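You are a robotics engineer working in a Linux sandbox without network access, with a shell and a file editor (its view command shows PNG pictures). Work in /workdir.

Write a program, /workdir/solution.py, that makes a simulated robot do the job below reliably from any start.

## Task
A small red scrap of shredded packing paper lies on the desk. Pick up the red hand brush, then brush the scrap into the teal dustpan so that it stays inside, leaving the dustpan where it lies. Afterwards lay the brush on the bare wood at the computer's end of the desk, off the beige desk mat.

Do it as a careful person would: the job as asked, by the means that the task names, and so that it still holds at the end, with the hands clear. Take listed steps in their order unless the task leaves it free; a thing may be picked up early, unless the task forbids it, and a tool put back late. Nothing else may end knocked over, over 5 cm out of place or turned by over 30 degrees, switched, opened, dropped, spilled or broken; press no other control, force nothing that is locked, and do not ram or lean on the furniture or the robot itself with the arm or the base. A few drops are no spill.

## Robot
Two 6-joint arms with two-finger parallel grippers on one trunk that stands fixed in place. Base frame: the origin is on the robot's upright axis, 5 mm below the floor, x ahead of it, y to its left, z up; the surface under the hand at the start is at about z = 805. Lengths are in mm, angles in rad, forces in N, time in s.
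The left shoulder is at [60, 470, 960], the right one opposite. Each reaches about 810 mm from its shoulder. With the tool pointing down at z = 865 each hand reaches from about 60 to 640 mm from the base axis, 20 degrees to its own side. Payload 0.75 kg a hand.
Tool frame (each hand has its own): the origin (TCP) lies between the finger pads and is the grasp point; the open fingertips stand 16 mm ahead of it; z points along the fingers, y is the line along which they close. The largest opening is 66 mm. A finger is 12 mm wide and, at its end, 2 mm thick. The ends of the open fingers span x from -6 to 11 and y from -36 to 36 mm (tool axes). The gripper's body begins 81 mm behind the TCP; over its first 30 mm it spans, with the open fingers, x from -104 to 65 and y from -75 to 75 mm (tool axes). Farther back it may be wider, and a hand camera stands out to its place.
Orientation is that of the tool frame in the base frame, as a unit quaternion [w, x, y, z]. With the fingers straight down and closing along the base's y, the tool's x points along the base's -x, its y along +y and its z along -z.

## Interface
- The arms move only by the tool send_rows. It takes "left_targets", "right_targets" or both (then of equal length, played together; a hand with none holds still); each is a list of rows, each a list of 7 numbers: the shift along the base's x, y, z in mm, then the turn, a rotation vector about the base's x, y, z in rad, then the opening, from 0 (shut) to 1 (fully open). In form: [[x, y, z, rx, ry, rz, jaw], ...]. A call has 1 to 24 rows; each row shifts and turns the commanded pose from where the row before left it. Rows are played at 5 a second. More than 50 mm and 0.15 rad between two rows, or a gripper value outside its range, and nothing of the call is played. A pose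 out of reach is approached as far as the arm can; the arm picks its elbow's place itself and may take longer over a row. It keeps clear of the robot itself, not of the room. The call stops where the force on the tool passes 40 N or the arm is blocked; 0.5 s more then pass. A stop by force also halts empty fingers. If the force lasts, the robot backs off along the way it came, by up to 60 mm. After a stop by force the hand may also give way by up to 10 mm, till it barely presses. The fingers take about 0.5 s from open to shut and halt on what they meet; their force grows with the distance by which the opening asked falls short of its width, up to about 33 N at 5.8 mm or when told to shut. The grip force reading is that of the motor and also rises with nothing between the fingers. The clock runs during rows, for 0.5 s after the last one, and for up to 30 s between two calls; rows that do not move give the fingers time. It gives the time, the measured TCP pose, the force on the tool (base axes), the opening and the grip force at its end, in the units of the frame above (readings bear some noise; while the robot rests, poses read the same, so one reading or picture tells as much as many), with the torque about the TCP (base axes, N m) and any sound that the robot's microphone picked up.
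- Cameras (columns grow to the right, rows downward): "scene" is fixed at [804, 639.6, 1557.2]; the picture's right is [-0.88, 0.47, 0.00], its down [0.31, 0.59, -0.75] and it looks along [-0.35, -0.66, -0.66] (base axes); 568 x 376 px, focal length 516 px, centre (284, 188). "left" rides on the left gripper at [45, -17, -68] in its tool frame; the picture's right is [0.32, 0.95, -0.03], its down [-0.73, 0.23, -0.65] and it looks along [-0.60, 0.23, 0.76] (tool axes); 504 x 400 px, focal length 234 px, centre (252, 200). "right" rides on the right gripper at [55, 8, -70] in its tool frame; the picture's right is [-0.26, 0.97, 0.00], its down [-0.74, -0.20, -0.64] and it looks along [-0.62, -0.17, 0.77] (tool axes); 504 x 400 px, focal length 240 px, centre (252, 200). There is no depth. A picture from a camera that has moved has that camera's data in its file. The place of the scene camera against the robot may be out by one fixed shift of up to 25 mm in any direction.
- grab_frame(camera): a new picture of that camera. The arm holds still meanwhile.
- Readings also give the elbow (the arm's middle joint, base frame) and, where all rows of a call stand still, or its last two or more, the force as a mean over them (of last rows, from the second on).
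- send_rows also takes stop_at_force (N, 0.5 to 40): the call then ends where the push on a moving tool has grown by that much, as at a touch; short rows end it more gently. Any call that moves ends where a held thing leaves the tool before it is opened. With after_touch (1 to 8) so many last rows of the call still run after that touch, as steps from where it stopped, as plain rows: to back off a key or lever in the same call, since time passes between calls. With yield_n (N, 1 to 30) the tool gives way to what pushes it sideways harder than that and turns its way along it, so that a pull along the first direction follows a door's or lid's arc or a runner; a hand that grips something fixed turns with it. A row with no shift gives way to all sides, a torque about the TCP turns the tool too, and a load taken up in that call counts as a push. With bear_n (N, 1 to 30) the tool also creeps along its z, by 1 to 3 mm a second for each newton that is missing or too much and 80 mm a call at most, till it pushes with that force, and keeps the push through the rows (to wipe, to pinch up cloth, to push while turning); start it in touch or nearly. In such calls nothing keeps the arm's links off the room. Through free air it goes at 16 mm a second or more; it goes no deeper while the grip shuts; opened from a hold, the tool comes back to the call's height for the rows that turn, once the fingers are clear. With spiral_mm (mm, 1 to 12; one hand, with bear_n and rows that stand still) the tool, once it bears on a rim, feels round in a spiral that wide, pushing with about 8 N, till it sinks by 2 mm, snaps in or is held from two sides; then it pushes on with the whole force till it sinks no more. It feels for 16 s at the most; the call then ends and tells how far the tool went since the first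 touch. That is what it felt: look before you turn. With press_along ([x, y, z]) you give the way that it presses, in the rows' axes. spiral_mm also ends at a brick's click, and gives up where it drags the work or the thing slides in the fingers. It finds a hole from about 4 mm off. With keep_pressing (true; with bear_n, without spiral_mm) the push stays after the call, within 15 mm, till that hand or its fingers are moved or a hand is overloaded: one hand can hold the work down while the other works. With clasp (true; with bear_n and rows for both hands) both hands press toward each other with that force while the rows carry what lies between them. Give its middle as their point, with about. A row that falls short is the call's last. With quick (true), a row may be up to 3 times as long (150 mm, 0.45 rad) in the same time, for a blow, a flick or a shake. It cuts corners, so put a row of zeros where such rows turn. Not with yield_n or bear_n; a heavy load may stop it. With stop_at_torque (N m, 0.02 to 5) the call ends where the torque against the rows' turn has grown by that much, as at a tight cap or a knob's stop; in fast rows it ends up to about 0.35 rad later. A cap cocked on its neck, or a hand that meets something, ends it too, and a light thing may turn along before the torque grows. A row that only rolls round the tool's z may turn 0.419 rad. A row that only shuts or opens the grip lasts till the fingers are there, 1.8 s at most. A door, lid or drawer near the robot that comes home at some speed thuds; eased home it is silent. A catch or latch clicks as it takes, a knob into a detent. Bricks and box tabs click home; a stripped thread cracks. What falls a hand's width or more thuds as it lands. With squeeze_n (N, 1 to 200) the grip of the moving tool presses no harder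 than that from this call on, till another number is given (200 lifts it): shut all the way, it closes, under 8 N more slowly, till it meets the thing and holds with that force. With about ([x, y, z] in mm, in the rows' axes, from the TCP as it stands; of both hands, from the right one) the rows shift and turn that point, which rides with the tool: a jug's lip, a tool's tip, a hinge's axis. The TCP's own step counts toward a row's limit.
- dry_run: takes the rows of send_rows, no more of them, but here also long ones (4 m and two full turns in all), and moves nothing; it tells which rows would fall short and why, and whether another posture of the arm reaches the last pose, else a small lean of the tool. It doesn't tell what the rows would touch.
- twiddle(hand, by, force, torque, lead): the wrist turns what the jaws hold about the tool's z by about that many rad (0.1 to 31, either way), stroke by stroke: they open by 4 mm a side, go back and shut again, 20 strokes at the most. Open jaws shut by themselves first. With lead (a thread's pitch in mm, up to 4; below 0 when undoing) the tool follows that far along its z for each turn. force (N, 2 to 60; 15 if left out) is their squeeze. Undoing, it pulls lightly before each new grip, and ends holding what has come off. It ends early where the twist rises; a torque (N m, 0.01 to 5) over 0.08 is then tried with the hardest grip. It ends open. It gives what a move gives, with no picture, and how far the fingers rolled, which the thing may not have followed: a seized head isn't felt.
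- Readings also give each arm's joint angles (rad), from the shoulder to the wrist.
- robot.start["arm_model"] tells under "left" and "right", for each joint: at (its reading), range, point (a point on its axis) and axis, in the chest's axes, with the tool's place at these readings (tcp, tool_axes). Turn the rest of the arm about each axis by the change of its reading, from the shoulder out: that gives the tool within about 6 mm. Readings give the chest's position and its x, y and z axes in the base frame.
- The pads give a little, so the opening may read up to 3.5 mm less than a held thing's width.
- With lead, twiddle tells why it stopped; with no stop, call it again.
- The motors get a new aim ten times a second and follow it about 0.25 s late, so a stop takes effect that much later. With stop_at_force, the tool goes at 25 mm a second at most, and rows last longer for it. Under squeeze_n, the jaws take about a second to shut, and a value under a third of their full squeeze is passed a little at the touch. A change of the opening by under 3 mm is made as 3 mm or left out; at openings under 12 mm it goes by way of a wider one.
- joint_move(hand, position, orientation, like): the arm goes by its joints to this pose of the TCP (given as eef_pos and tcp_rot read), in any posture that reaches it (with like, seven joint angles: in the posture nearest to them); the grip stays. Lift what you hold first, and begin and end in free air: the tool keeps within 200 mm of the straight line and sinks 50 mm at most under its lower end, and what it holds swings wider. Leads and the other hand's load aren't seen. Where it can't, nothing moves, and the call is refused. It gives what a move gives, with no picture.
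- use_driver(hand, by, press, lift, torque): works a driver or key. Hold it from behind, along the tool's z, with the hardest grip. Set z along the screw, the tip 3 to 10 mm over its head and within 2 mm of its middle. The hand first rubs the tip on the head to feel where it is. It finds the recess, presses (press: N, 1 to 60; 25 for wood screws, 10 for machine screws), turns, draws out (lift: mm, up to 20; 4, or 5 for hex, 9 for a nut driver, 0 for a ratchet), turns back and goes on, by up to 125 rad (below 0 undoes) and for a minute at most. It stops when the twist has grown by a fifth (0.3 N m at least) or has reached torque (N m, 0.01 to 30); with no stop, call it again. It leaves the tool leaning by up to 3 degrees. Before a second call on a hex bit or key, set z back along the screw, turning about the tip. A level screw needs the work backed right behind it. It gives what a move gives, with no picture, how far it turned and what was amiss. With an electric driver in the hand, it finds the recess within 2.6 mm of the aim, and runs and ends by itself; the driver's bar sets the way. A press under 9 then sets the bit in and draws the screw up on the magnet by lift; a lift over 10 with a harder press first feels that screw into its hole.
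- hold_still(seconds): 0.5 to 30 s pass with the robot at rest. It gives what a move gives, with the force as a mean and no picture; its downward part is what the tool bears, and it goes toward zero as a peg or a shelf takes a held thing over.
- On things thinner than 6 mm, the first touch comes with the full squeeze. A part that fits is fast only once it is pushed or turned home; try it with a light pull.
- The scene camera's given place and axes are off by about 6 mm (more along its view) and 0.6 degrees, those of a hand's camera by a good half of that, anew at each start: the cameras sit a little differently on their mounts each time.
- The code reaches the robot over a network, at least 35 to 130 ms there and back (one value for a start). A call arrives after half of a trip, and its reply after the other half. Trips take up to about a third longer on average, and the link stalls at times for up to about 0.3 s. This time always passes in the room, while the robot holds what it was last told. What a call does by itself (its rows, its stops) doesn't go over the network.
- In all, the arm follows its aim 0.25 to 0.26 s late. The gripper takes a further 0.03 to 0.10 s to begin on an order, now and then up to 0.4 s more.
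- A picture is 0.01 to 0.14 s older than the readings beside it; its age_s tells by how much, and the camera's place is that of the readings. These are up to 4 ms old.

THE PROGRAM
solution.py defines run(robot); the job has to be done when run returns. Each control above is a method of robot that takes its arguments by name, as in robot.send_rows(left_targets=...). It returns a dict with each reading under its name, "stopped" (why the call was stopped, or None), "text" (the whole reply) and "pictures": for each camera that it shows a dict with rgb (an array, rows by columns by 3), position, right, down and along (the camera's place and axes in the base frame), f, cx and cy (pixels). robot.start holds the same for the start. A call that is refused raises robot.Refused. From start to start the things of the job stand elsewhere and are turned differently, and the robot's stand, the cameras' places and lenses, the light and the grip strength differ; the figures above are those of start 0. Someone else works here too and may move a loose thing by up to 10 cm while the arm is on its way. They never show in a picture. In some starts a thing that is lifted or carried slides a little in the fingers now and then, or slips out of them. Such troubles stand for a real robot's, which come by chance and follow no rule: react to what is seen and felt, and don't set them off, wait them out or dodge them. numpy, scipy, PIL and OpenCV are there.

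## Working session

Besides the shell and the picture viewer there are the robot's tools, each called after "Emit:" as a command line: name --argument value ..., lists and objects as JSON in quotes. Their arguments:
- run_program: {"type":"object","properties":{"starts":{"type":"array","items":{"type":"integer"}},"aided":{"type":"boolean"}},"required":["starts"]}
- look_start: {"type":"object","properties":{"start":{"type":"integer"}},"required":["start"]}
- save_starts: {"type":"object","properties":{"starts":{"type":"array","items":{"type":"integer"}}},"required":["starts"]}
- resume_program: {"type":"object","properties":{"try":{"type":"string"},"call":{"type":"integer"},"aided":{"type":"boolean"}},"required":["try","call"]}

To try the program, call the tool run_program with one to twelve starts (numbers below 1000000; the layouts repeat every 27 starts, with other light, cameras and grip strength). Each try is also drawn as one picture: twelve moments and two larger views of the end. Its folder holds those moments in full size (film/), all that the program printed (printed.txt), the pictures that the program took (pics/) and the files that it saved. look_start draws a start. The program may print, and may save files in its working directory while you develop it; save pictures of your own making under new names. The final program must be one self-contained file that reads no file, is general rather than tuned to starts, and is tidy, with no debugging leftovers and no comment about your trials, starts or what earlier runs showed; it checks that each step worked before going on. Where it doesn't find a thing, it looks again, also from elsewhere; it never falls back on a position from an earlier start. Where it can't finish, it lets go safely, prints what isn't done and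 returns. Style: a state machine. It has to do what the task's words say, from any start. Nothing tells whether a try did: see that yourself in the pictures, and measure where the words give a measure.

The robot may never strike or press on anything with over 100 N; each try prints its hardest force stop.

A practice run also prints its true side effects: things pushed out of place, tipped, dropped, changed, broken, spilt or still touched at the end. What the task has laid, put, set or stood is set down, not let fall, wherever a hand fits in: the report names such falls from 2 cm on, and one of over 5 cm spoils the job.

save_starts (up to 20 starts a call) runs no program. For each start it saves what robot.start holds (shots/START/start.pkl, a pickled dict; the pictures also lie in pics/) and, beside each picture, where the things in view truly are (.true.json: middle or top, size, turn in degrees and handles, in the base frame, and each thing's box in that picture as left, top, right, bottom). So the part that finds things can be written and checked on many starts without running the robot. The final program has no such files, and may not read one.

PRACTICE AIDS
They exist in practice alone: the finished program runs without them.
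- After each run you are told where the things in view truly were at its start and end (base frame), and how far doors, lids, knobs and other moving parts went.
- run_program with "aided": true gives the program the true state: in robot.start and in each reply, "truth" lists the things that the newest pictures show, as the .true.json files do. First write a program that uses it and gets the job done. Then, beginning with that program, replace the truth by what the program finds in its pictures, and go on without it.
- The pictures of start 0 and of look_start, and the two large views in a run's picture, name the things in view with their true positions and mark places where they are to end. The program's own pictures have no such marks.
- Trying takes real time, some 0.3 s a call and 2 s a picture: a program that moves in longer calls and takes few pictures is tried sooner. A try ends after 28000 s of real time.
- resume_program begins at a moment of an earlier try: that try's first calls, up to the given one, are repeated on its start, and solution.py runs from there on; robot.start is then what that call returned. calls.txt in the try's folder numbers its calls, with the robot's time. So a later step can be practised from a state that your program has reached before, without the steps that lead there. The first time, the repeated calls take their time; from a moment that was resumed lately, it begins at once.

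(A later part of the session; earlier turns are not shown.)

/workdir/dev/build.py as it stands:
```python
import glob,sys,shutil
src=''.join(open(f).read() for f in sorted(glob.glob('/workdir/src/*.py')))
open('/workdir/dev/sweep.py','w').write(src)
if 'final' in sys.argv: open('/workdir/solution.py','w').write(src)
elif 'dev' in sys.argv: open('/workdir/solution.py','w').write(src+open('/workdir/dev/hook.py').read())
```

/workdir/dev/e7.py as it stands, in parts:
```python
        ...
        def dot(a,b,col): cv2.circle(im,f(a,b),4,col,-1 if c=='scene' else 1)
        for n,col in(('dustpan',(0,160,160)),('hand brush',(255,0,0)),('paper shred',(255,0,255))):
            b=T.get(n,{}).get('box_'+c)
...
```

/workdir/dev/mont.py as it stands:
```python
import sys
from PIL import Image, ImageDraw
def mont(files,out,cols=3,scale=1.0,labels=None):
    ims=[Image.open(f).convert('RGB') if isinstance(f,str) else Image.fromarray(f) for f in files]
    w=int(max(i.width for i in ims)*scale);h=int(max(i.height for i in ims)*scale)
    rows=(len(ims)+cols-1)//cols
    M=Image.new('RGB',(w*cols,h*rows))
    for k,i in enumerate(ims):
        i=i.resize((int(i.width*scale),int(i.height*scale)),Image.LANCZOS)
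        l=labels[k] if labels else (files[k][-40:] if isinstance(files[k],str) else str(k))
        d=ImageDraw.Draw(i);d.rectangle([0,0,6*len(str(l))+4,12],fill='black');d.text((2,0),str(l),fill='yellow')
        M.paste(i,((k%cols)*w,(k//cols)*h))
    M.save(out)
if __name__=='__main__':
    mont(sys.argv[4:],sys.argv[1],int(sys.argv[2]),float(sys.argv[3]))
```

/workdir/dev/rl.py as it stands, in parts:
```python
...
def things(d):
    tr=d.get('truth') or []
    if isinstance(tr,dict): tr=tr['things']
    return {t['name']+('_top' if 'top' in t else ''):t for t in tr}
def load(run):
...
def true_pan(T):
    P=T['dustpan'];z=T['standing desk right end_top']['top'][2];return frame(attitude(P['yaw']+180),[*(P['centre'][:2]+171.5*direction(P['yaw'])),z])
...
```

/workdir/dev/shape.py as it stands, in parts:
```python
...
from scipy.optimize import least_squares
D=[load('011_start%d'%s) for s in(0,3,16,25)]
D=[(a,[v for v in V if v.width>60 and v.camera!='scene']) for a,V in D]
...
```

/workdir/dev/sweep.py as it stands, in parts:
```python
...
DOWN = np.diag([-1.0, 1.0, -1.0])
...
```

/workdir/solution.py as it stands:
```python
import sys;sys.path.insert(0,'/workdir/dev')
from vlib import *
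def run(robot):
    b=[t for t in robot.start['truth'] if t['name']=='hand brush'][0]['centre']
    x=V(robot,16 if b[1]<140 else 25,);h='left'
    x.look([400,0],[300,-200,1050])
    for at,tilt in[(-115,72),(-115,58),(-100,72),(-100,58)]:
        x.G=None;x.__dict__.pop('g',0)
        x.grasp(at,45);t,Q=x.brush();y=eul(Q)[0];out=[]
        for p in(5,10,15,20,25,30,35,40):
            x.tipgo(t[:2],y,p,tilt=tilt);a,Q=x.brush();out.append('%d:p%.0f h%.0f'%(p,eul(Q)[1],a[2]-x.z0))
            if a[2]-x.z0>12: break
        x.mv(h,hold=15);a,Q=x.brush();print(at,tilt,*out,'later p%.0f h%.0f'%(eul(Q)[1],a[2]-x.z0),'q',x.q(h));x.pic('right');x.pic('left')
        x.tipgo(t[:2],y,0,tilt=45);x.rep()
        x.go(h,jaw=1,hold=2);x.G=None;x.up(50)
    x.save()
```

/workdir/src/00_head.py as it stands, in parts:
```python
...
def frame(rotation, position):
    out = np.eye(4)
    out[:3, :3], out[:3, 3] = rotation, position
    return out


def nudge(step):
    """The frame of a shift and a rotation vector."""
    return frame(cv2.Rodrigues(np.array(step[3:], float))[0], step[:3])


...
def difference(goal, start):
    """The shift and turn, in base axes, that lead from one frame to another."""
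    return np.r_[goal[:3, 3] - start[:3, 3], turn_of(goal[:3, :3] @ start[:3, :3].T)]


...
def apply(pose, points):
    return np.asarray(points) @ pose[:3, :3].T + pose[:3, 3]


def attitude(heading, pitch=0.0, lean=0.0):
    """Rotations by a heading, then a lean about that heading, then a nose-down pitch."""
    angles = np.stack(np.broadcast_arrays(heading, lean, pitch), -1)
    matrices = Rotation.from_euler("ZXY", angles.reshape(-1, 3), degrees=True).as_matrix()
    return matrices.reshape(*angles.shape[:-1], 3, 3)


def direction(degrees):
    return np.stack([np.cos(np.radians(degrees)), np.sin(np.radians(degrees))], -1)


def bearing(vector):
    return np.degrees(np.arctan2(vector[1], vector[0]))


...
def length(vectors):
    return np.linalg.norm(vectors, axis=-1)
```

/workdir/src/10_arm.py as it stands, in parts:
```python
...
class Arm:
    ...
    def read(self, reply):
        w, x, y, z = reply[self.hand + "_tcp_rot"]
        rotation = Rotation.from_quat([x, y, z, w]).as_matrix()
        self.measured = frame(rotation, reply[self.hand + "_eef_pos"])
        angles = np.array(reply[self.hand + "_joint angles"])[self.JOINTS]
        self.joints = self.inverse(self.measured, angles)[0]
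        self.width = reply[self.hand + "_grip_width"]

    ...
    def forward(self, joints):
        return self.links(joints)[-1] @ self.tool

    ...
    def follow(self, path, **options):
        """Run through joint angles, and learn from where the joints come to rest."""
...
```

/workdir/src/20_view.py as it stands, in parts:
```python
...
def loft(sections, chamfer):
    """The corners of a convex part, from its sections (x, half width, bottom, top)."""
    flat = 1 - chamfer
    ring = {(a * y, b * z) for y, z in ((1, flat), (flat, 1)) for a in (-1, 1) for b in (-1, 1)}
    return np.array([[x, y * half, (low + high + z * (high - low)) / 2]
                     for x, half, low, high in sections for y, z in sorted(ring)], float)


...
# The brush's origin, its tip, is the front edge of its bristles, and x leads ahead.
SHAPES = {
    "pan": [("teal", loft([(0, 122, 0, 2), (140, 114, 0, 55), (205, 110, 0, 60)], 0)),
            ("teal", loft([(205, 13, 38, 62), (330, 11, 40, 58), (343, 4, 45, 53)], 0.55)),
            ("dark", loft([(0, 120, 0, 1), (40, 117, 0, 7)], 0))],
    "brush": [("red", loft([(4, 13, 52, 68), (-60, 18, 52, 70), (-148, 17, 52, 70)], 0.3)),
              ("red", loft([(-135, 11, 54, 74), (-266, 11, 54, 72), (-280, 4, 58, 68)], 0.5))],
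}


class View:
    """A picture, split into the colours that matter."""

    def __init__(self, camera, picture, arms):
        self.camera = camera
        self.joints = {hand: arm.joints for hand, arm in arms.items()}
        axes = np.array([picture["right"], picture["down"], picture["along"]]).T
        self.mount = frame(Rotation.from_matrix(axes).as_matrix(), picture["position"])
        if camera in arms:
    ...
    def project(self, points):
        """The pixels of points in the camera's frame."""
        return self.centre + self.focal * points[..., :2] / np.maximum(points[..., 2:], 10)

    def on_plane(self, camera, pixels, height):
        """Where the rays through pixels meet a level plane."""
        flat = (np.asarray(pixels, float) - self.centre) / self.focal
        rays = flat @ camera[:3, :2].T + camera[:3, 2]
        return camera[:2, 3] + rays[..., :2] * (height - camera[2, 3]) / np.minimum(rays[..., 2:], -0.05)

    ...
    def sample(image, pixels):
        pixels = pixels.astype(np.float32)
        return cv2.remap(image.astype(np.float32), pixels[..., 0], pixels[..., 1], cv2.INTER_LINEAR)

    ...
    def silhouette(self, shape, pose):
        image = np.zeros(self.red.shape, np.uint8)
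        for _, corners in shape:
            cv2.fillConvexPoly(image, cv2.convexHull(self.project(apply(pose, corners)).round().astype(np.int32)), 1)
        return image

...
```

View /workdir/dev/m.png

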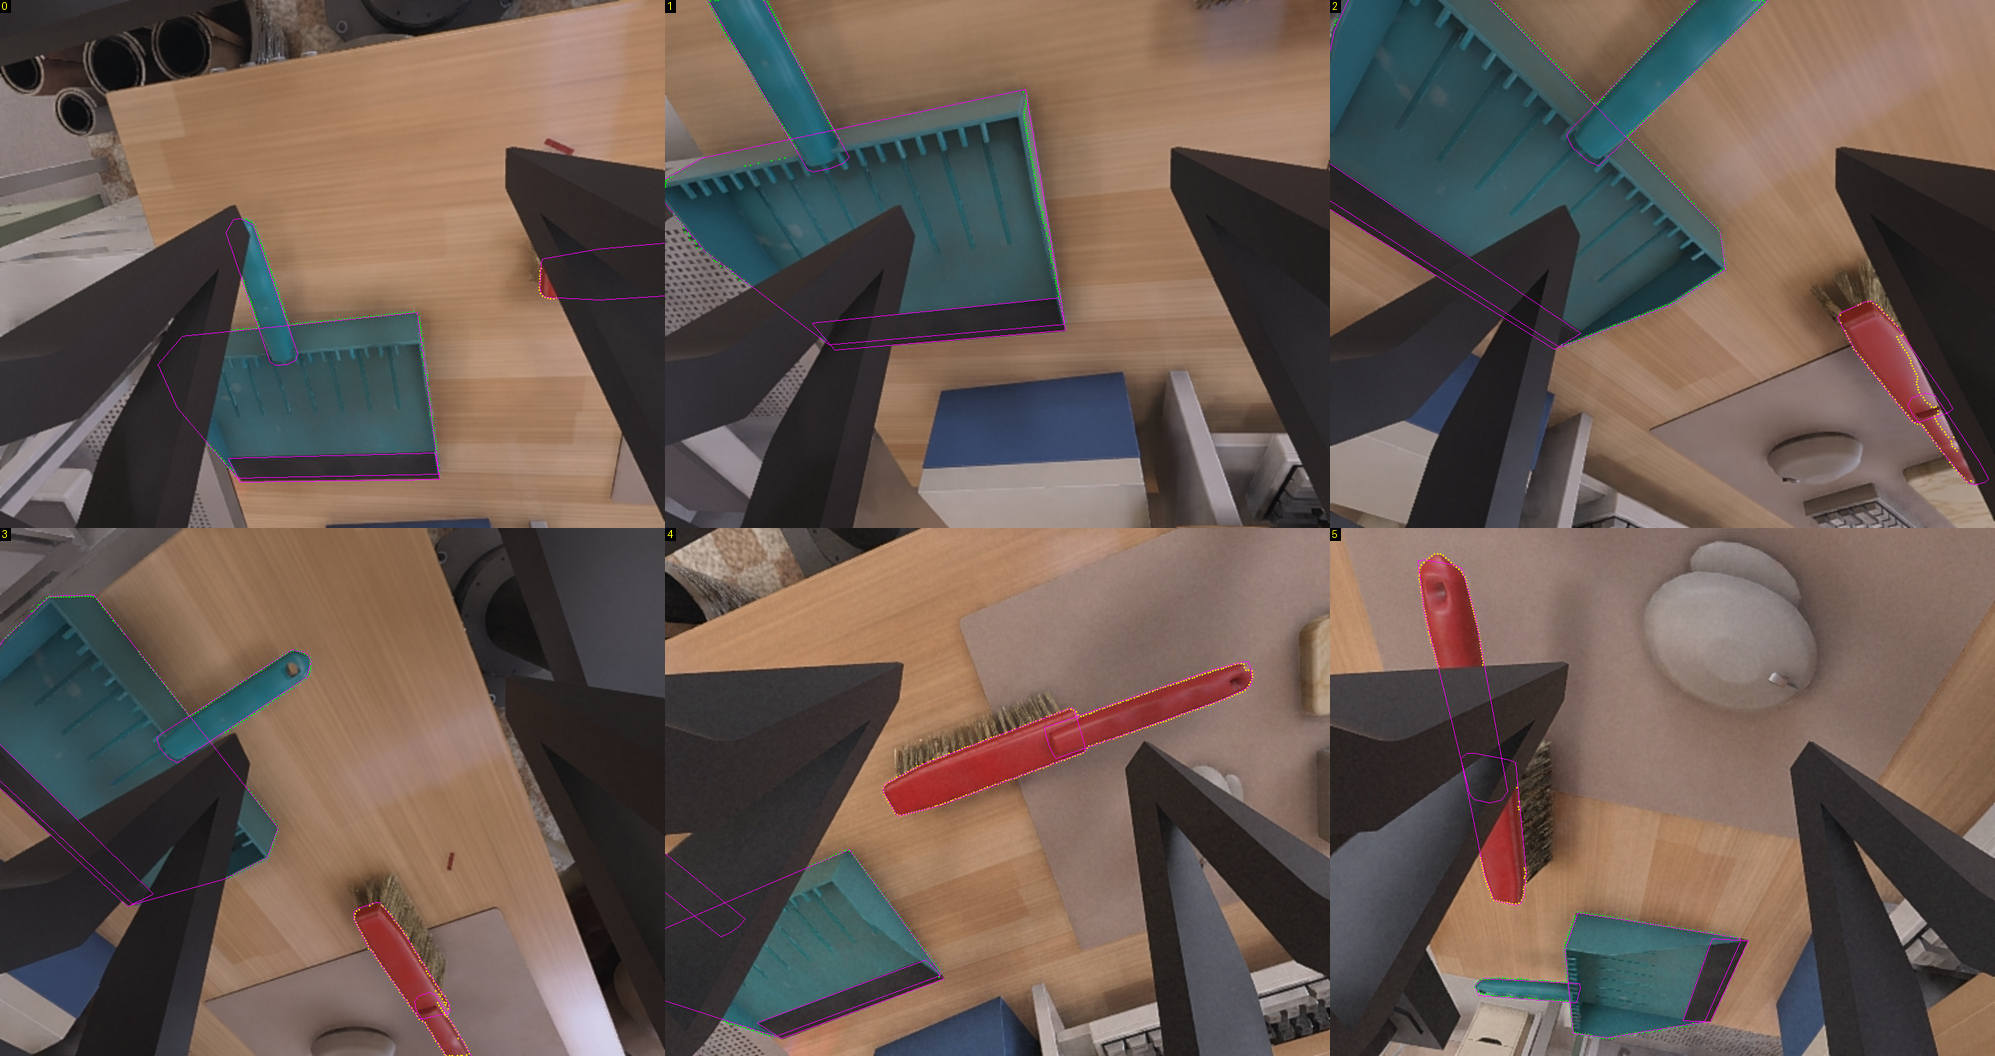

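```bash
cd /workdir && python - <<'E'
import re
s=open('src/20_view.py').read()
a=s.index('SHAPES = {');b=s.index('class View')
s=s[:a]+'''SHAPES = {
    "pan": [("teal", loft([(3, 122, 0, 2), (161, 122, 0, 47), (215, 122, 0, 48)], 0)),
            ("teal", loft([(206, 12, 32, 52), (333, 10, 44, 62), (341, 3, 52, 54)], 0.55)),
            ("dark", loft([(0, 121, 1, 1.5), (45, 121, 6, 7)], 0))],
    "brush": [("red", loft([(2, 13, 46, 59), (-35, 17, 45, 60), (-156, 17.5, 46, 58)], 0.3)),
              ("red", loft([(-133, 11.5, 48, 68), (-265, 10, 55, 78), (-278, 5, 63, 71)], 0.5))],
}


'''+s[b:]
open('src/20_view.py','w').write(s)
E
cat > src/30_world.py <<'E'
# ---------------------------------------------------------------- what is known

def pan_floor(local):
    """The height of the dustpan's ramp and floor at points of its own frame."""
    depth, across = local[..., 0], local[..., 1]
    return np.where(depth < 45, depth * 0.17, 5.0) * ((depth > 0) & (depth < 215) & (np.abs(across) < 122))


@dataclass
class Edge:
    """A straight border of the bare wood."""

    inward: np.ndarray
    offset: float

    def room(self, points):
        return points[..., :2] @ self.inward - self.offset


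@dataclass
class Scrap:
    place: np.ndarray
    half: np.ndarray    # from its middle to one end

    def extent(self, way):
        return np.abs(way @ self.half) + 2.5


class World:
    """A Kalman filter over the errors of arms and cameras and the places of things."""

    SPREADS = {
        "left": [0.02, 0.012, 0.012, 0.04, 0.04, 0.03], "left camera": [3.5] * 3 + [0.006] * 3,
        "right": [0.02, 0.012, 0.012, 0.04, 0.04, 0.03], "right camera": [3.5] * 3 + [0.006] * 3,
        "scene camera": [14] * 3 + [0.01] * 3,
        "shake": [0.7] * 3 + [0.002] * 3,       # of a single picture
        "desk": [12],                           # height
        "pan": [30, 30, 10],                    # x, y, heading
        "brush": [30, 30, 10, 1.5],             # x, y, heading, height over the desk
        "grip": [4, 1.5, 3, 1.0, 2.0],          # the TCP in the brush's frame, its skew and lean
        "rise": [3],                            # of the held brush's tip over the desk
    }

    def __init__(self, arms):
        self.arms = arms
        ends = np.cumsum([len(spread) for spread in self.SPREADS.values()])
        self.index = {name: slice(end - len(spread), end) for (name, spread), end in zip(self.SPREADS.items(), ends)}
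        self.state, self.covariance = np.zeros(ends[-1]), np.zeros((ends[-1], ends[-1]))
        for name in self.SPREADS:
            self.reset(name, 0)
        self.reset("desk", 802)
        self.known = set()
        self.held = False
        self.front = self.mat = self.back = None

    def __getitem__(self, name):
        return self.state[self.index[name]]

    def reset(self, name, value):
        block = self.index[name]
        self.state[block] = value
        self.covariance[block] = self.covariance[:, block] = 0
        self.loosen(name, self.SPREADS[name])

    def loosen(self, name, spread):
        self.covariance[self.index[name], self.index[name]] += np.diag(np.square(spread))

    @property
    def desk(self):
        return self["desk"][0]

    def tool(self, hand, joints):
        return self.arms[hand].forward(joints + self[hand])

    def camera(self, view):
        base = self.tool(view.camera, view.joints[view.camera]) if view.camera in self.arms else np.eye(4)
        return base @ view.mount @ nudge(self[view.camera + " camera"] + self["shake"])

    def in_pan(self, points):
        x, y, heading = self["pan"]
        return (np.asarray(points)[..., :2] - [x, y]) @ direction([heading, heading + 90]).T

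    def from_pan(self, local):
        x, y, heading = self["pan"]
        return np.asarray(local) @ direction([heading, heading + 90]) + [x, y]

    def floor(self, points):
        return np.maximum(pan_floor(self.in_pan(points)), 3.0 * (self.mat.room(points) < 0))

    def skew(self):
        return attitude(self["grip"][3], 0, self["grip"][4])

    def held_brush(self, joints):
        """The pose of the brush that hinges in the left hand with its tip on the desk."""
        tool = self.tool("left", joints)
        axes, lever = tool[:3, :3] @ DOWN, self.skew() @ self["grip"][:3]
        up = axes[2]
        cosine, sine = up[0] * lever[0] + up[2] * lever[2], up[0] * lever[2] - up[2] * lever[0]
        height = tool[2, 3] - self.desk - self["rise"][0] - up[1] * lever[1]
        swing = np.arctan2(sine, cosine) - np.arccos(np.clip(height / np.hypot(sine, cosine), -1, 1))
        rotation = axes @ attitude(0, np.degrees(swing)) @ self.skew()
        return frame(rotation, tool[:3, 3] - rotation @ self["grip"][:3])

    def pose(self, thing, view=None):
        if thing == "brush" and self.held:
            return self.held_brush(view.joints["left"] if view else self.arms["left"].joints)
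        x, y, heading, *height = self[thing]
        return frame(attitude(heading), [x, y, self.desk + sum(height)])

    def relative(self, thing, view):
        return np.linalg.inv(self.camera(view)) @ self.pose(thing, view)

    def measure(self, thing, view):
        """Fit a thing near its expected place. Gives the fit and the estimate that would follow."""
        pose = self.relative(thing, view)
        back = np.linalg.inv(pose)
        slope = np.zeros((6, len(self.state)))
        for k in range(len(self.state)):
            self.state[k] += 1e-4
            slope[:, k] = difference(back @ self.relative(thing, view), np.eye(4)) / 1e-4
            self.state[k] -= 1e-4
        wobble = [0.5, 0.5, 0.5, 0.02, 0.006, 0.004] if thing == "brush" else [0.5] * 3 + [0.002] * 3
        spread = slope @ self.covariance @ slope.T + np.diag(np.square(wobble))
        fit = view.fit(SHAPES[thing], pose, spread)
        gain = self.covariance @ slope.T @ np.linalg.inv(spread)
        learnt = spread - np.linalg.inv(np.linalg.inv(spread) + fit.information)
        return fit, (self.state + gain @ fit.step, self.covariance - gain @ learnt @ gain.T)

    def guesses(self, thing, view):
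        """Places on the desk at which a thing would best cover the patches of its colour."""
        shape, camera = SHAPES[thing], self.camera(view)
        mask, back = view.masks[shape[0][0]], np.linalg.inv(camera)
        worth = np.where(mask, 1.0, np.where(view.masks["dark"], -0.05, -0.7)).astype(np.float32)
        middle = np.vstack([part[1] for part in shape[:2]]).mean(0) * [0.6 if thing == "pan" else 0.8, 0, 0.8]
        _, _, stats, centres = cv2.connectedComponentsWithStats(mask.astype(np.uint8))
        places = view.on_plane(camera, centres, self.desk + middle[2])
        patches = [k for k in np.argsort(-stats[:, 4]) if k and stats[k, 4] > 200 and 200 < length(places[k]) < 850]
        ranked = []
        for k in patches[:2]:
            for heading in range(-180, 180, 15):
                rotation, tries = attitude(heading), []
                for shift in [(x, y, 0) for x in (-70, -35, 0, 35, 70) for y in ((-50, 0, 50) if thing == "pan" else (0,))]:
                    x, y = places[k] - (rotation @ (middle + shift))[:2]
                    cover = view.silhouette(shape, back @ frame(rotation, [x, y, self.desk]))
                    tries.append((float(np.vdot(worth, cover)), x, y, heading))
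                ranked.append(max(tries))
        return [guess[1:] for guess in sorted(ranked, reverse=True)[:6] if guess[0] > 0]

    def search(self, thing, view):
        """Look for a thing all over a picture. Gives the best sure fit and its estimate, or None."""
        before, found = (self.state, self.covariance), []
        for guess in self.guesses(thing, view):
            self.state, self.covariance = before[0].copy(), before[1].copy()
            self.reset(thing, guess if thing == "pan" else [*guess, 1.5])
            self.state[self.index[thing]][:3] = self.measure(thing, view)[1][0][self.index[thing]][:3]
            found.append(self.measure(thing, view))
        self.state, self.covariance = before
        sure = [(fit, after) for fit, after in found if fit.good and fit.agreement > 0.75 and fit.coverage > 0.3]
        return max(sure, key=lambda entry: entry[0].hits, default=None)

    def learn(self, view, things=("pan", "brush")):
        """Take in a picture. Gives the things that it shows."""
        self.reset("shake", 0)
        for hand in self.arms:
            self.loosen(hand, [0.0005] * 6)
        if self.held:
            self.reset("rise", self.floor(self.pose("brush", view)[:2, 3]))
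        seen = set()
        for thing in things:
            result = self.measure(thing, view) if thing in self.known else None
            if not (result and result[0].good):
                result = None if thing == "brush" and self.held else self.search(thing, view)
            if result:
                self.state, self.covariance = result[1]
                seen.add(thing)
        self.known |= seen
        return seen

    def wood_seen(self, view, places):
        """How much like bare wood places of the desk look in a picture, and which of them it shows."""
        back = np.linalg.inv(self.camera(view))
        hidden = view.masks["dark"] | view.masks["red"] | (view.silhouette(SHAPES["pan"], self.relative("pan", view)) > 0)

        def at(image, points):
            spots = apply(back, np.concatenate([points, np.full(points.shape[:-1] + (1,), self.desk)], -1))
            return view.sample(image, view.project(spots)) * (spots[..., 2] > 50)

        ring = self.from_pan(direction(np.arange(0, 360, 2.0)) * [[[150]], [[170]], [[190]]] + [105, 0])
        warmth, hue = view.red + view.yellow, view.red - view.yellow
        usable = (at(~hidden, ring) > 0.99) & (at(warmth, ring) > 0.2)
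        if usable.sum() < 20:
            return np.zeros((2, *places.shape[:-1]))
        wood = np.clip((warmth / np.median(at(warmth, ring)[usable]) - 0.55) / 0.25, 0, 1)
        wood *= np.clip(2 - np.abs(hue - np.median(at(hue, ring)[usable])) / 0.07, 0, 1)
        return at(wood * ~hidden, places), at(~hidden, places) + 0.15 * at(view.masks["dark"], places)

    def map_desk(self, views):
        """Find the desk's front edge, the mat's edge and the foot of what stands at the back."""
        self.reset("shake", 0)
        middle, ticks = self.from_pan([105, 0]), np.arange(-450, 451, 2.0)
        places = middle + np.stack(np.meshgrid(ticks, ticks), -1)
        wood, shown = np.sum([self.wood_seen(view, places) for view in views], 0)
        wood = np.where(shown > 0.1, np.minimum(1.5 * wood / np.maximum(shown, 0.1), 1), np.nan)

        def best_edge(heading, nearest, farthest, span):
            inward, along = direction([heading, heading + 90])
            offsets = np.arange(-farthest - 8, -nearest + 8, 1.0)
            points = offsets[:, None, None] * inward + np.arange(*span, 3.0)[:, None] * along
            strip = ndimage.correlate1d(View.sample(wood, (points + 450) / 2), np.ones(7) / 7, axis=0)
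            support = 3 * np.nansum(strip[8:] - strip[:-8], 1)
            return support.max(), Edge(inward, middle @ inward + offsets[4 + support.argmax()])

        corners = [(best_edge(heading, 100, 420, (-120, 330)), best_edge(heading - 90, 120, 420, (-250, 250)))
                   for heading in np.arange(-15, 15.1, 0.5)]
        front, mat = max(corners, key=lambda corner: corner[0][0] + corner[1][0])
        ahead = bearing(front[1].inward)
        back = max((best_edge(ahead + 180 + skew, 100, 400, (-170, 70)) for skew in range(-12, 13)),
                   key=lambda edge: edge[0])
        self.front, self.mat, self.back = front[1], mat[1], back[1]
        self.debug = wood, (front[0], mat[0], back[0])
        return front[0] > 90 and mat[0] > 70 and back[0] > 40

    def scraps(self, view):
        """The red specks of a picture that have a scrap's size and lie on the desk."""
        camera = self.camera(view)
        redness = view.red - 0.5 * np.maximum(view.yellow, 0)
        around = cv2.medianBlur(np.clip(redness * 255, 0, 255).astype(np.uint8), 21) / 255
        count, labels = cv2.connectedComponents((redness > np.maximum(around + 0.14, 0.24)).astype(np.uint8))
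        brush = cv2.dilate(view.silhouette(SHAPES["brush"], self.relative("brush", view)), np.ones((9, 9), np.uint8))
        found = []
        for label in np.flatnonzero(np.bincount(labels.ravel()) >= 10)[1:]:
            rows, columns = np.nonzero(labels == label)
            if brush[rows, columns].mean() > 0.3 or redness[rows, columns].max() < 0.36:
                continue
            pixels = np.c_[columns, rows]
            height = self.desk + 2 + self.floor(view.on_plane(camera, pixels.mean(0), self.desk + 3))
            points = view.on_plane(camera, pixels, height)
            place = points.mean(0)
            variances, axes = np.linalg.eigh(np.cov(points.T))
            width, size = np.sqrt(12 * np.abs(variances))
            on_desk = min(self.front.room(place), self.back.room(place), self.mat.room(place) + 120,
                          460 - self.mat.room(place)) > 0
            if on_desk and 9 < size < 42 and width < 14:
                found.append(Scrap(place, axes[:, 1] * size / 2))
        return found


E
python dev/build.py
cat >> dev/rl.py <<'E'
def errs(w,T,held=False):
    o=[]
    for n,f in(('pan',true_pan),('brush',true_brush)):
        if n in w.known and not(held and n=='brush'):
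            d=difference(w.pose(n),f(T));o.append(np.r_[d[:3],np.degrees(d[5])].round(1))
    return o
def edge_errs(w,T):
    D=T['standing desk right end_top'];R=attitude(D['yaw']+90)[:2,:2];P=lambda x,y:np.array(D['top'][:2])+R@[x,y]
    sh=w.pose('pan')@np.linalg.inv(true_pan(T));P2=lambda x,y:apply(sh,[*P(x,y),D['top'][2]])
    return np.array([w.front.room(P2(-262,-100)),w.front.room(P2(-262,200)),w.mat.room(P2(-190,220)),w.mat.room(P2(200,220)),w.back.room(P2(250,-50)),w.back.room(P2(250,100))]).round()
E
cat > dev/e8.py <<'E'
from rl import *
import time
ims=[]
for s in(0,3,16,25):
    a,V=load('011_start%d'%s);V=[v for v in V if v.width>60];w=World(a);t=time.time()
    for v in V:
        seen=w.learn(v)
        if s==25: print(v.camera,seen,*errs(w,v.T))
    print(s,time.time()-t,*errs(w,v.T),(w['left']*1000).round());t=time.time()
    print(w.map_desk(V),np.round(w.debug[1]),edge_errs(w,v.T),time.time()-t)
    print([[((c.place-v.T['paper shred']['centre'][:2]).round().tolist(),round(2*length(c.half))) for c in w.scraps(v)] for v in V])
    ims.append(np.repeat((np.nan_to_num(w.debug[0],nan=.4)*255).astype(np.uint8).T[::-1,::-1,None],3,2))
mont(ims,'/workdir/dev/m.png',4,.8)
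E
cd dev && python e8.py
```

```text
0 1.0835018157958984 [-1.8  1.4 -2.3  0.3] [-3.8  2.6 -2.8 -0.4] [ 14.  -3.   5. -49.   8.  18.]
True [287. 239. 121.] [2. 0. 3. 1. 2. 6.] 0.5380795001983643
[[([-1.0, -1.0], 15)], [([-4.0, 2.0], 24)], [], [], [], [([-3.0, 3.0], 24)], [], [], [([-5.0, 5.0], 21)], [], [], [([-4.0, 3.0], 25)], [], []]
3 0.8424530029296875 [-1.   6.5  2.8  1. ] [-4.   3.7  2.   0.5] [-11.   2. -10.  18.  44.  -7.]
True [227. 198. 103.] [ 0.  0.  5.  5. -1.  4.] 0.4530150890350342
[[([-4.0, 2.0], 22)], [([-3.0, 3.0], 24)], [], [([-2.0, 2.0], 25)], [([-3.0, 3.0], 25)], [([-1.0, 2.0], 24)], [], [], [], [], [], [], [([-2.0, 1.0], 23)], []]
16 0.9398889541625977 [-4.9 -0.3 -2.   0.1] [-2.9  1.7 -1.2 -0.2] [ 16.  10.  -6. -49.  21. -14.]
True [355. 260. 162.] [-1.  1.  2.  5. 11. -8.] 0.47482895851135254
[[], [([-4.0, 2.0], 22)], [], [], [], [([-5.0, 0.0], 19)], [], [], [], [], [], [([-4.0, 3.0], 22)], [], []]
left {'brush', 'pan'} [-14.4 -11.7  -3.4  -0.9] [-12.1  -5.4  -4.6  -1.4]
right {'pan'} [-6.5 -2.5  0.4 -0.5] [-6.7  0.5 -1.  -0.8]
right {'pan'} [-5.  -1.4  0.3 -0.2] [-6.   0.5 -1.1 -0.6]
right {'brush', 'pan'} [-1.6  2.7  0.7  0.3] [-3.5  3.  -0.6 -0.1]
right {'brush', 'pan'} [-1.8  2.7  0.4  0.3] [-3.7  2.8 -0.5 -0.1]
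right {'brush', 'pan'} [-1.5  3.4  0.3  0.3] [-3.5  3.5 -0.6 -0.1]
right {'pan'} [-1.4  3.5  0.4  0.3] [-3.4  3.6 -0.5 -0.1]
scene {'brush', 'pan'} [-0.   0.  -0.2 -0. ] [-0.9  1.7 -1.1 -0.4]
left {'brush', 'pan'} [-0.7  1.2  0.   0.1] [-2.1  2.1 -0.7 -0.3]
left {'brush', 'pan'} [-0.2 -0.5  2.2  0. ] [-1.2  0.3  1.6 -0.4]
left {'brush', 'pan'} [-1.9  2.7  2.1  0.3] [-3.8  2.1  1.4 -0. ]
left {'brush'} [-2.4  3.4  3.5  0.4] [-4.6  2.5  2.9  0. ]
left {'brush', 'pan'} [-2.6  3.8  3.9  0.4] [-4.9  3.3  3.6  0.1]
left {'brush', 'pan'} [-2.6  4.1  4.4  0.4] [-5.4  3.8  4.2  0.1]
25 0.7998843193054199 [-2.6  4.1  4.4  0.4] [-5.4  3.8  4.2  0.1] [-17.   7. -21.  26.  79.  16.]
True [279. 174. 166.] [  1.   2.   3.   4.   1. -13.] 0.4416990280151367
[[], [([-3.0, 3.0], 25)], [], [([-3.0, 1.0], 25)], [([-5.0, 1.0], 25)], [([-2.0, 1.0], 25)], [([-4.0, 3.0], 24)], [], [], [([102.0, 206.0], 10)], [], [], [], []]
```

View /workdir/dev/m.png

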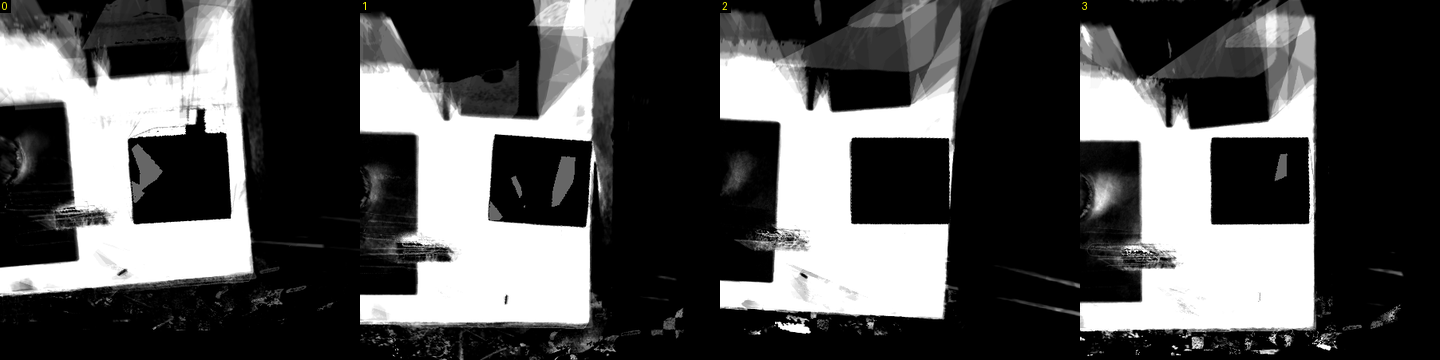

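```bash
cd /workdir && ls && ls src dev runs && cat src/00_head.py src/10_arm.py
```

```text
dev
pics
runs
shots
solution.py
src
start0
dev:
__pycache__
build.py
cal.py
e1.py
e2.py
e3.py
e4.py
e5.py
e6.py
e7.py
e8.py
kin.py
lag.py
lay.py
m.png
m1.png
m2.png
mont.py
rect.py
rl.py
shape.py
sweep.py
truth.py
vlib.py
wlib.py
xlib.py
ylib.py
zlib_.py

runs:
003_start1
004_start0
005_start0
005_start1
006_start0
007_start0
008_start0
009_start0
010_start0
011_start0
011_start16
011_start25
011_start3
012_start16
013_start16
014_start16
015_start16
016_start0
017_start7
018_start0
019_start0
019_start16
020_start16
021_start16
021_start25

src:
00_head.py
10_arm.py
20_view.py
30_world.py
"""Brush a scrap of paper into a dustpan, then lay the brush on the bare wood.

The left hand works the brush and the right hand carries the camera that watches it.
Held by the end of its handle, the brush hinges between the finger pads, so its front
bristles stay on the desk under their own weight. Every picture of the dustpan and the
brush also refines the calibration of the arms and cameras. Lengths are in mm; angles
are in rad, except for those of the brush and of the plans, which are in degrees.
"""
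import heapq
from dataclasses import dataclass

import cv2
import numpy as np
from scipy import ndimage
from scipy.spatial.transform import Rotation


class Trouble(Exception):
    """A step did not work."""


# ---------------------------------------------------------------- geometry

DOWN = np.diag([-1.0, 1.0, -1.0])


def frame(rotation, position):
    out = np.eye(4)
    out[:3, :3], out[:3, 3] = rotation, position
    return out


def nudge(step):
    """The frame of a shift and a rotation vector."""
    return frame(cv2.Rodrigues(np.array(step[3:], float))[0], step[:3])


def turn_of(rotation):
    return Rotation.from_matrix(rotation).as_rotvec()


def difference(goal, start):
    """The shift and turn, in base axes, that lead from one frame to another."""
    return np.r_[goal[:3, 3] - start[:3, 3], turn_of(goal[:3, :3] @ start[:3, :3].T)]


def advance(start, step):
    return frame(nudge(step)[:3, :3] @ start[:3, :3], start[:3, 3] + step[:3])


def raised(pose, height):
    return frame(pose[:3, :3], pose[:3, 3] + [0, 0, height])


def apply(pose, points):
    return np.asarray(points) @ pose[:3, :3].T + pose[:3, 3]


def attitude(heading, pitch=0.0, lean=0.0):
    """Rotations by a heading, then a lean about that heading, then a nose-down pitch."""
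    angles = np.stack(np.broadcast_arrays(heading, lean, pitch), -1)
    matrices = Rotation.from_euler("ZXY", angles.reshape(-1, 3), degrees=True).as_matrix()
    return matrices.reshape(*angles.shape[:-1], 3, 3)


def direction(degrees):
    return np.stack([np.cos(np.radians(degrees)), np.sin(np.radians(degrees))], -1)


def bearing(vector):
    return np.degrees(np.arctan2(vector[1], vector[0]))


def wrap(degrees):
    return (degrees + 180) % 360 - 180


def length(vectors):
    return np.linalg.norm(vectors, axis=-1)


# ---------------------------------------------------------------- arms

class Arm:
    """One arm's kinematics and its motion, with an allowance for the joints' friction."""

    JOINTS = [0, 1, 3, 4, 5, 6]
    PLAY = np.array([0.003, 0.021, 0.009, 0.006, 0.007, 0.003])
    WRIST = 200.0

    def __init__(self, robot, hand):
        self.robot, self.hand = robot, hand
        model = robot.start["arm_model"][hand]
        chest = np.array(robot.start["chest position"])
        self.zero = np.array(model["at"])[self.JOINTS]
        self.limits = np.array(model["range"])[self.JOINTS]
        self.points = np.array(model["point"])[self.JOINTS] + chest
        axes = np.array(model["axis"])[self.JOINTS]
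        self.axes = axes / length(axes)[:, None]
        tool_axes = Rotation.from_matrix(np.array(model["tool_axes"]).T).as_matrix()
        self.tool = frame(tool_axes, model["tcp"] + chest)
        self.shoulder = self.points[1]
        self.bias = np.zeros(6)
        self.trend = np.zeros(6)
        self.jaw = 1.0
        self.read(robot.start)
        self.command = self.measured
        self.aim = self.joints

    def read(self, reply):
        w, x, y, z = reply[self.hand + "_tcp_rot"]
        rotation = Rotation.from_quat([x, y, z, w]).as_matrix()
        self.measured = frame(rotation, reply[self.hand + "_eef_pos"])
        angles = np.array(reply[self.hand + "_joint angles"])[self.JOINTS]
        self.joints = self.inverse(self.measured, angles)[0]
        self.width = reply[self.hand + "_grip_width"]

    def links(self, joints):
        poses = [np.eye(4)]
        for axis, point, angle in zip(self.axes, self.points, joints - self.zero):
            rotation = cv2.Rodrigues(axis * angle)[0]
            poses.append(poses[-1] @ frame(rotation, point - rotation @ point))
        return poses

    def forward(self, joints):
        return self.links(joints)[-1] @ self.tool

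    def inverse(self, goal, joints):
        """The joint angles near the given ones that reach a pose, and the remaining error."""
        weight = np.repeat([1.0, self.WRIST], 3)
        for _ in range(60):
            links = self.links(joints)
            pose = links[-1] @ self.tool
            error = difference(goal, pose) * weight
            if length(error) < 0.01:
                break
            axes = np.array([link[:3, :3] @ axis for link, axis in zip(links, self.axes)])
            points = np.array([apply(link, point) for link, point in zip(links, self.points)])
            slope = np.hstack([np.cross(axes, pose[:3, 3] - points), axes]) * weight
            step = np.linalg.solve(slope @ slope.T + 4 * np.eye(6), slope @ error)
            joints = np.clip(joints + step / max(1, np.abs(step).max() / 0.3), *self.limits.T)
        return joints, length(error)

    def send(self, rows, **options):
        for first in range(0, len(rows), 24):
            batch = [[*map(float, row), self.jaw] for row in rows[first:first + 24]]
            reply = self.robot.send_rows(**{self.hand + "_targets": batch}, **options)
            self.read(reply)
            if reply["stopped"]:
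                self.command, self.aim = self.measured, self.joints
                raise Trouble(reply["stopped"])

    def follow(self, path, **options):
        """Run through joint angles, and learn from where the joints come to rest."""
        rows = []
        for joints in path:
            self.trend = np.clip(self.trend + (joints - self.aim) / 0.001, -1, 1)
            command = self.forward(joints + self.bias + self.PLAY * self.trend)
            step = difference(command, self.command)
            parts = int(max(length(step[:3]) / 49, length(step[3:]) / 0.149)) + 1
            rows += [step / parts] * parts
            self.command, self.aim = command, joints
        self.send(rows, **options)
        self.bias -= 0.5 * np.clip(self.joints - self.aim, -0.04, 0.04)

    def set_jaw(self, opening):
        self.jaw = float(opening)
        self.send(np.zeros((3, 6)))
```

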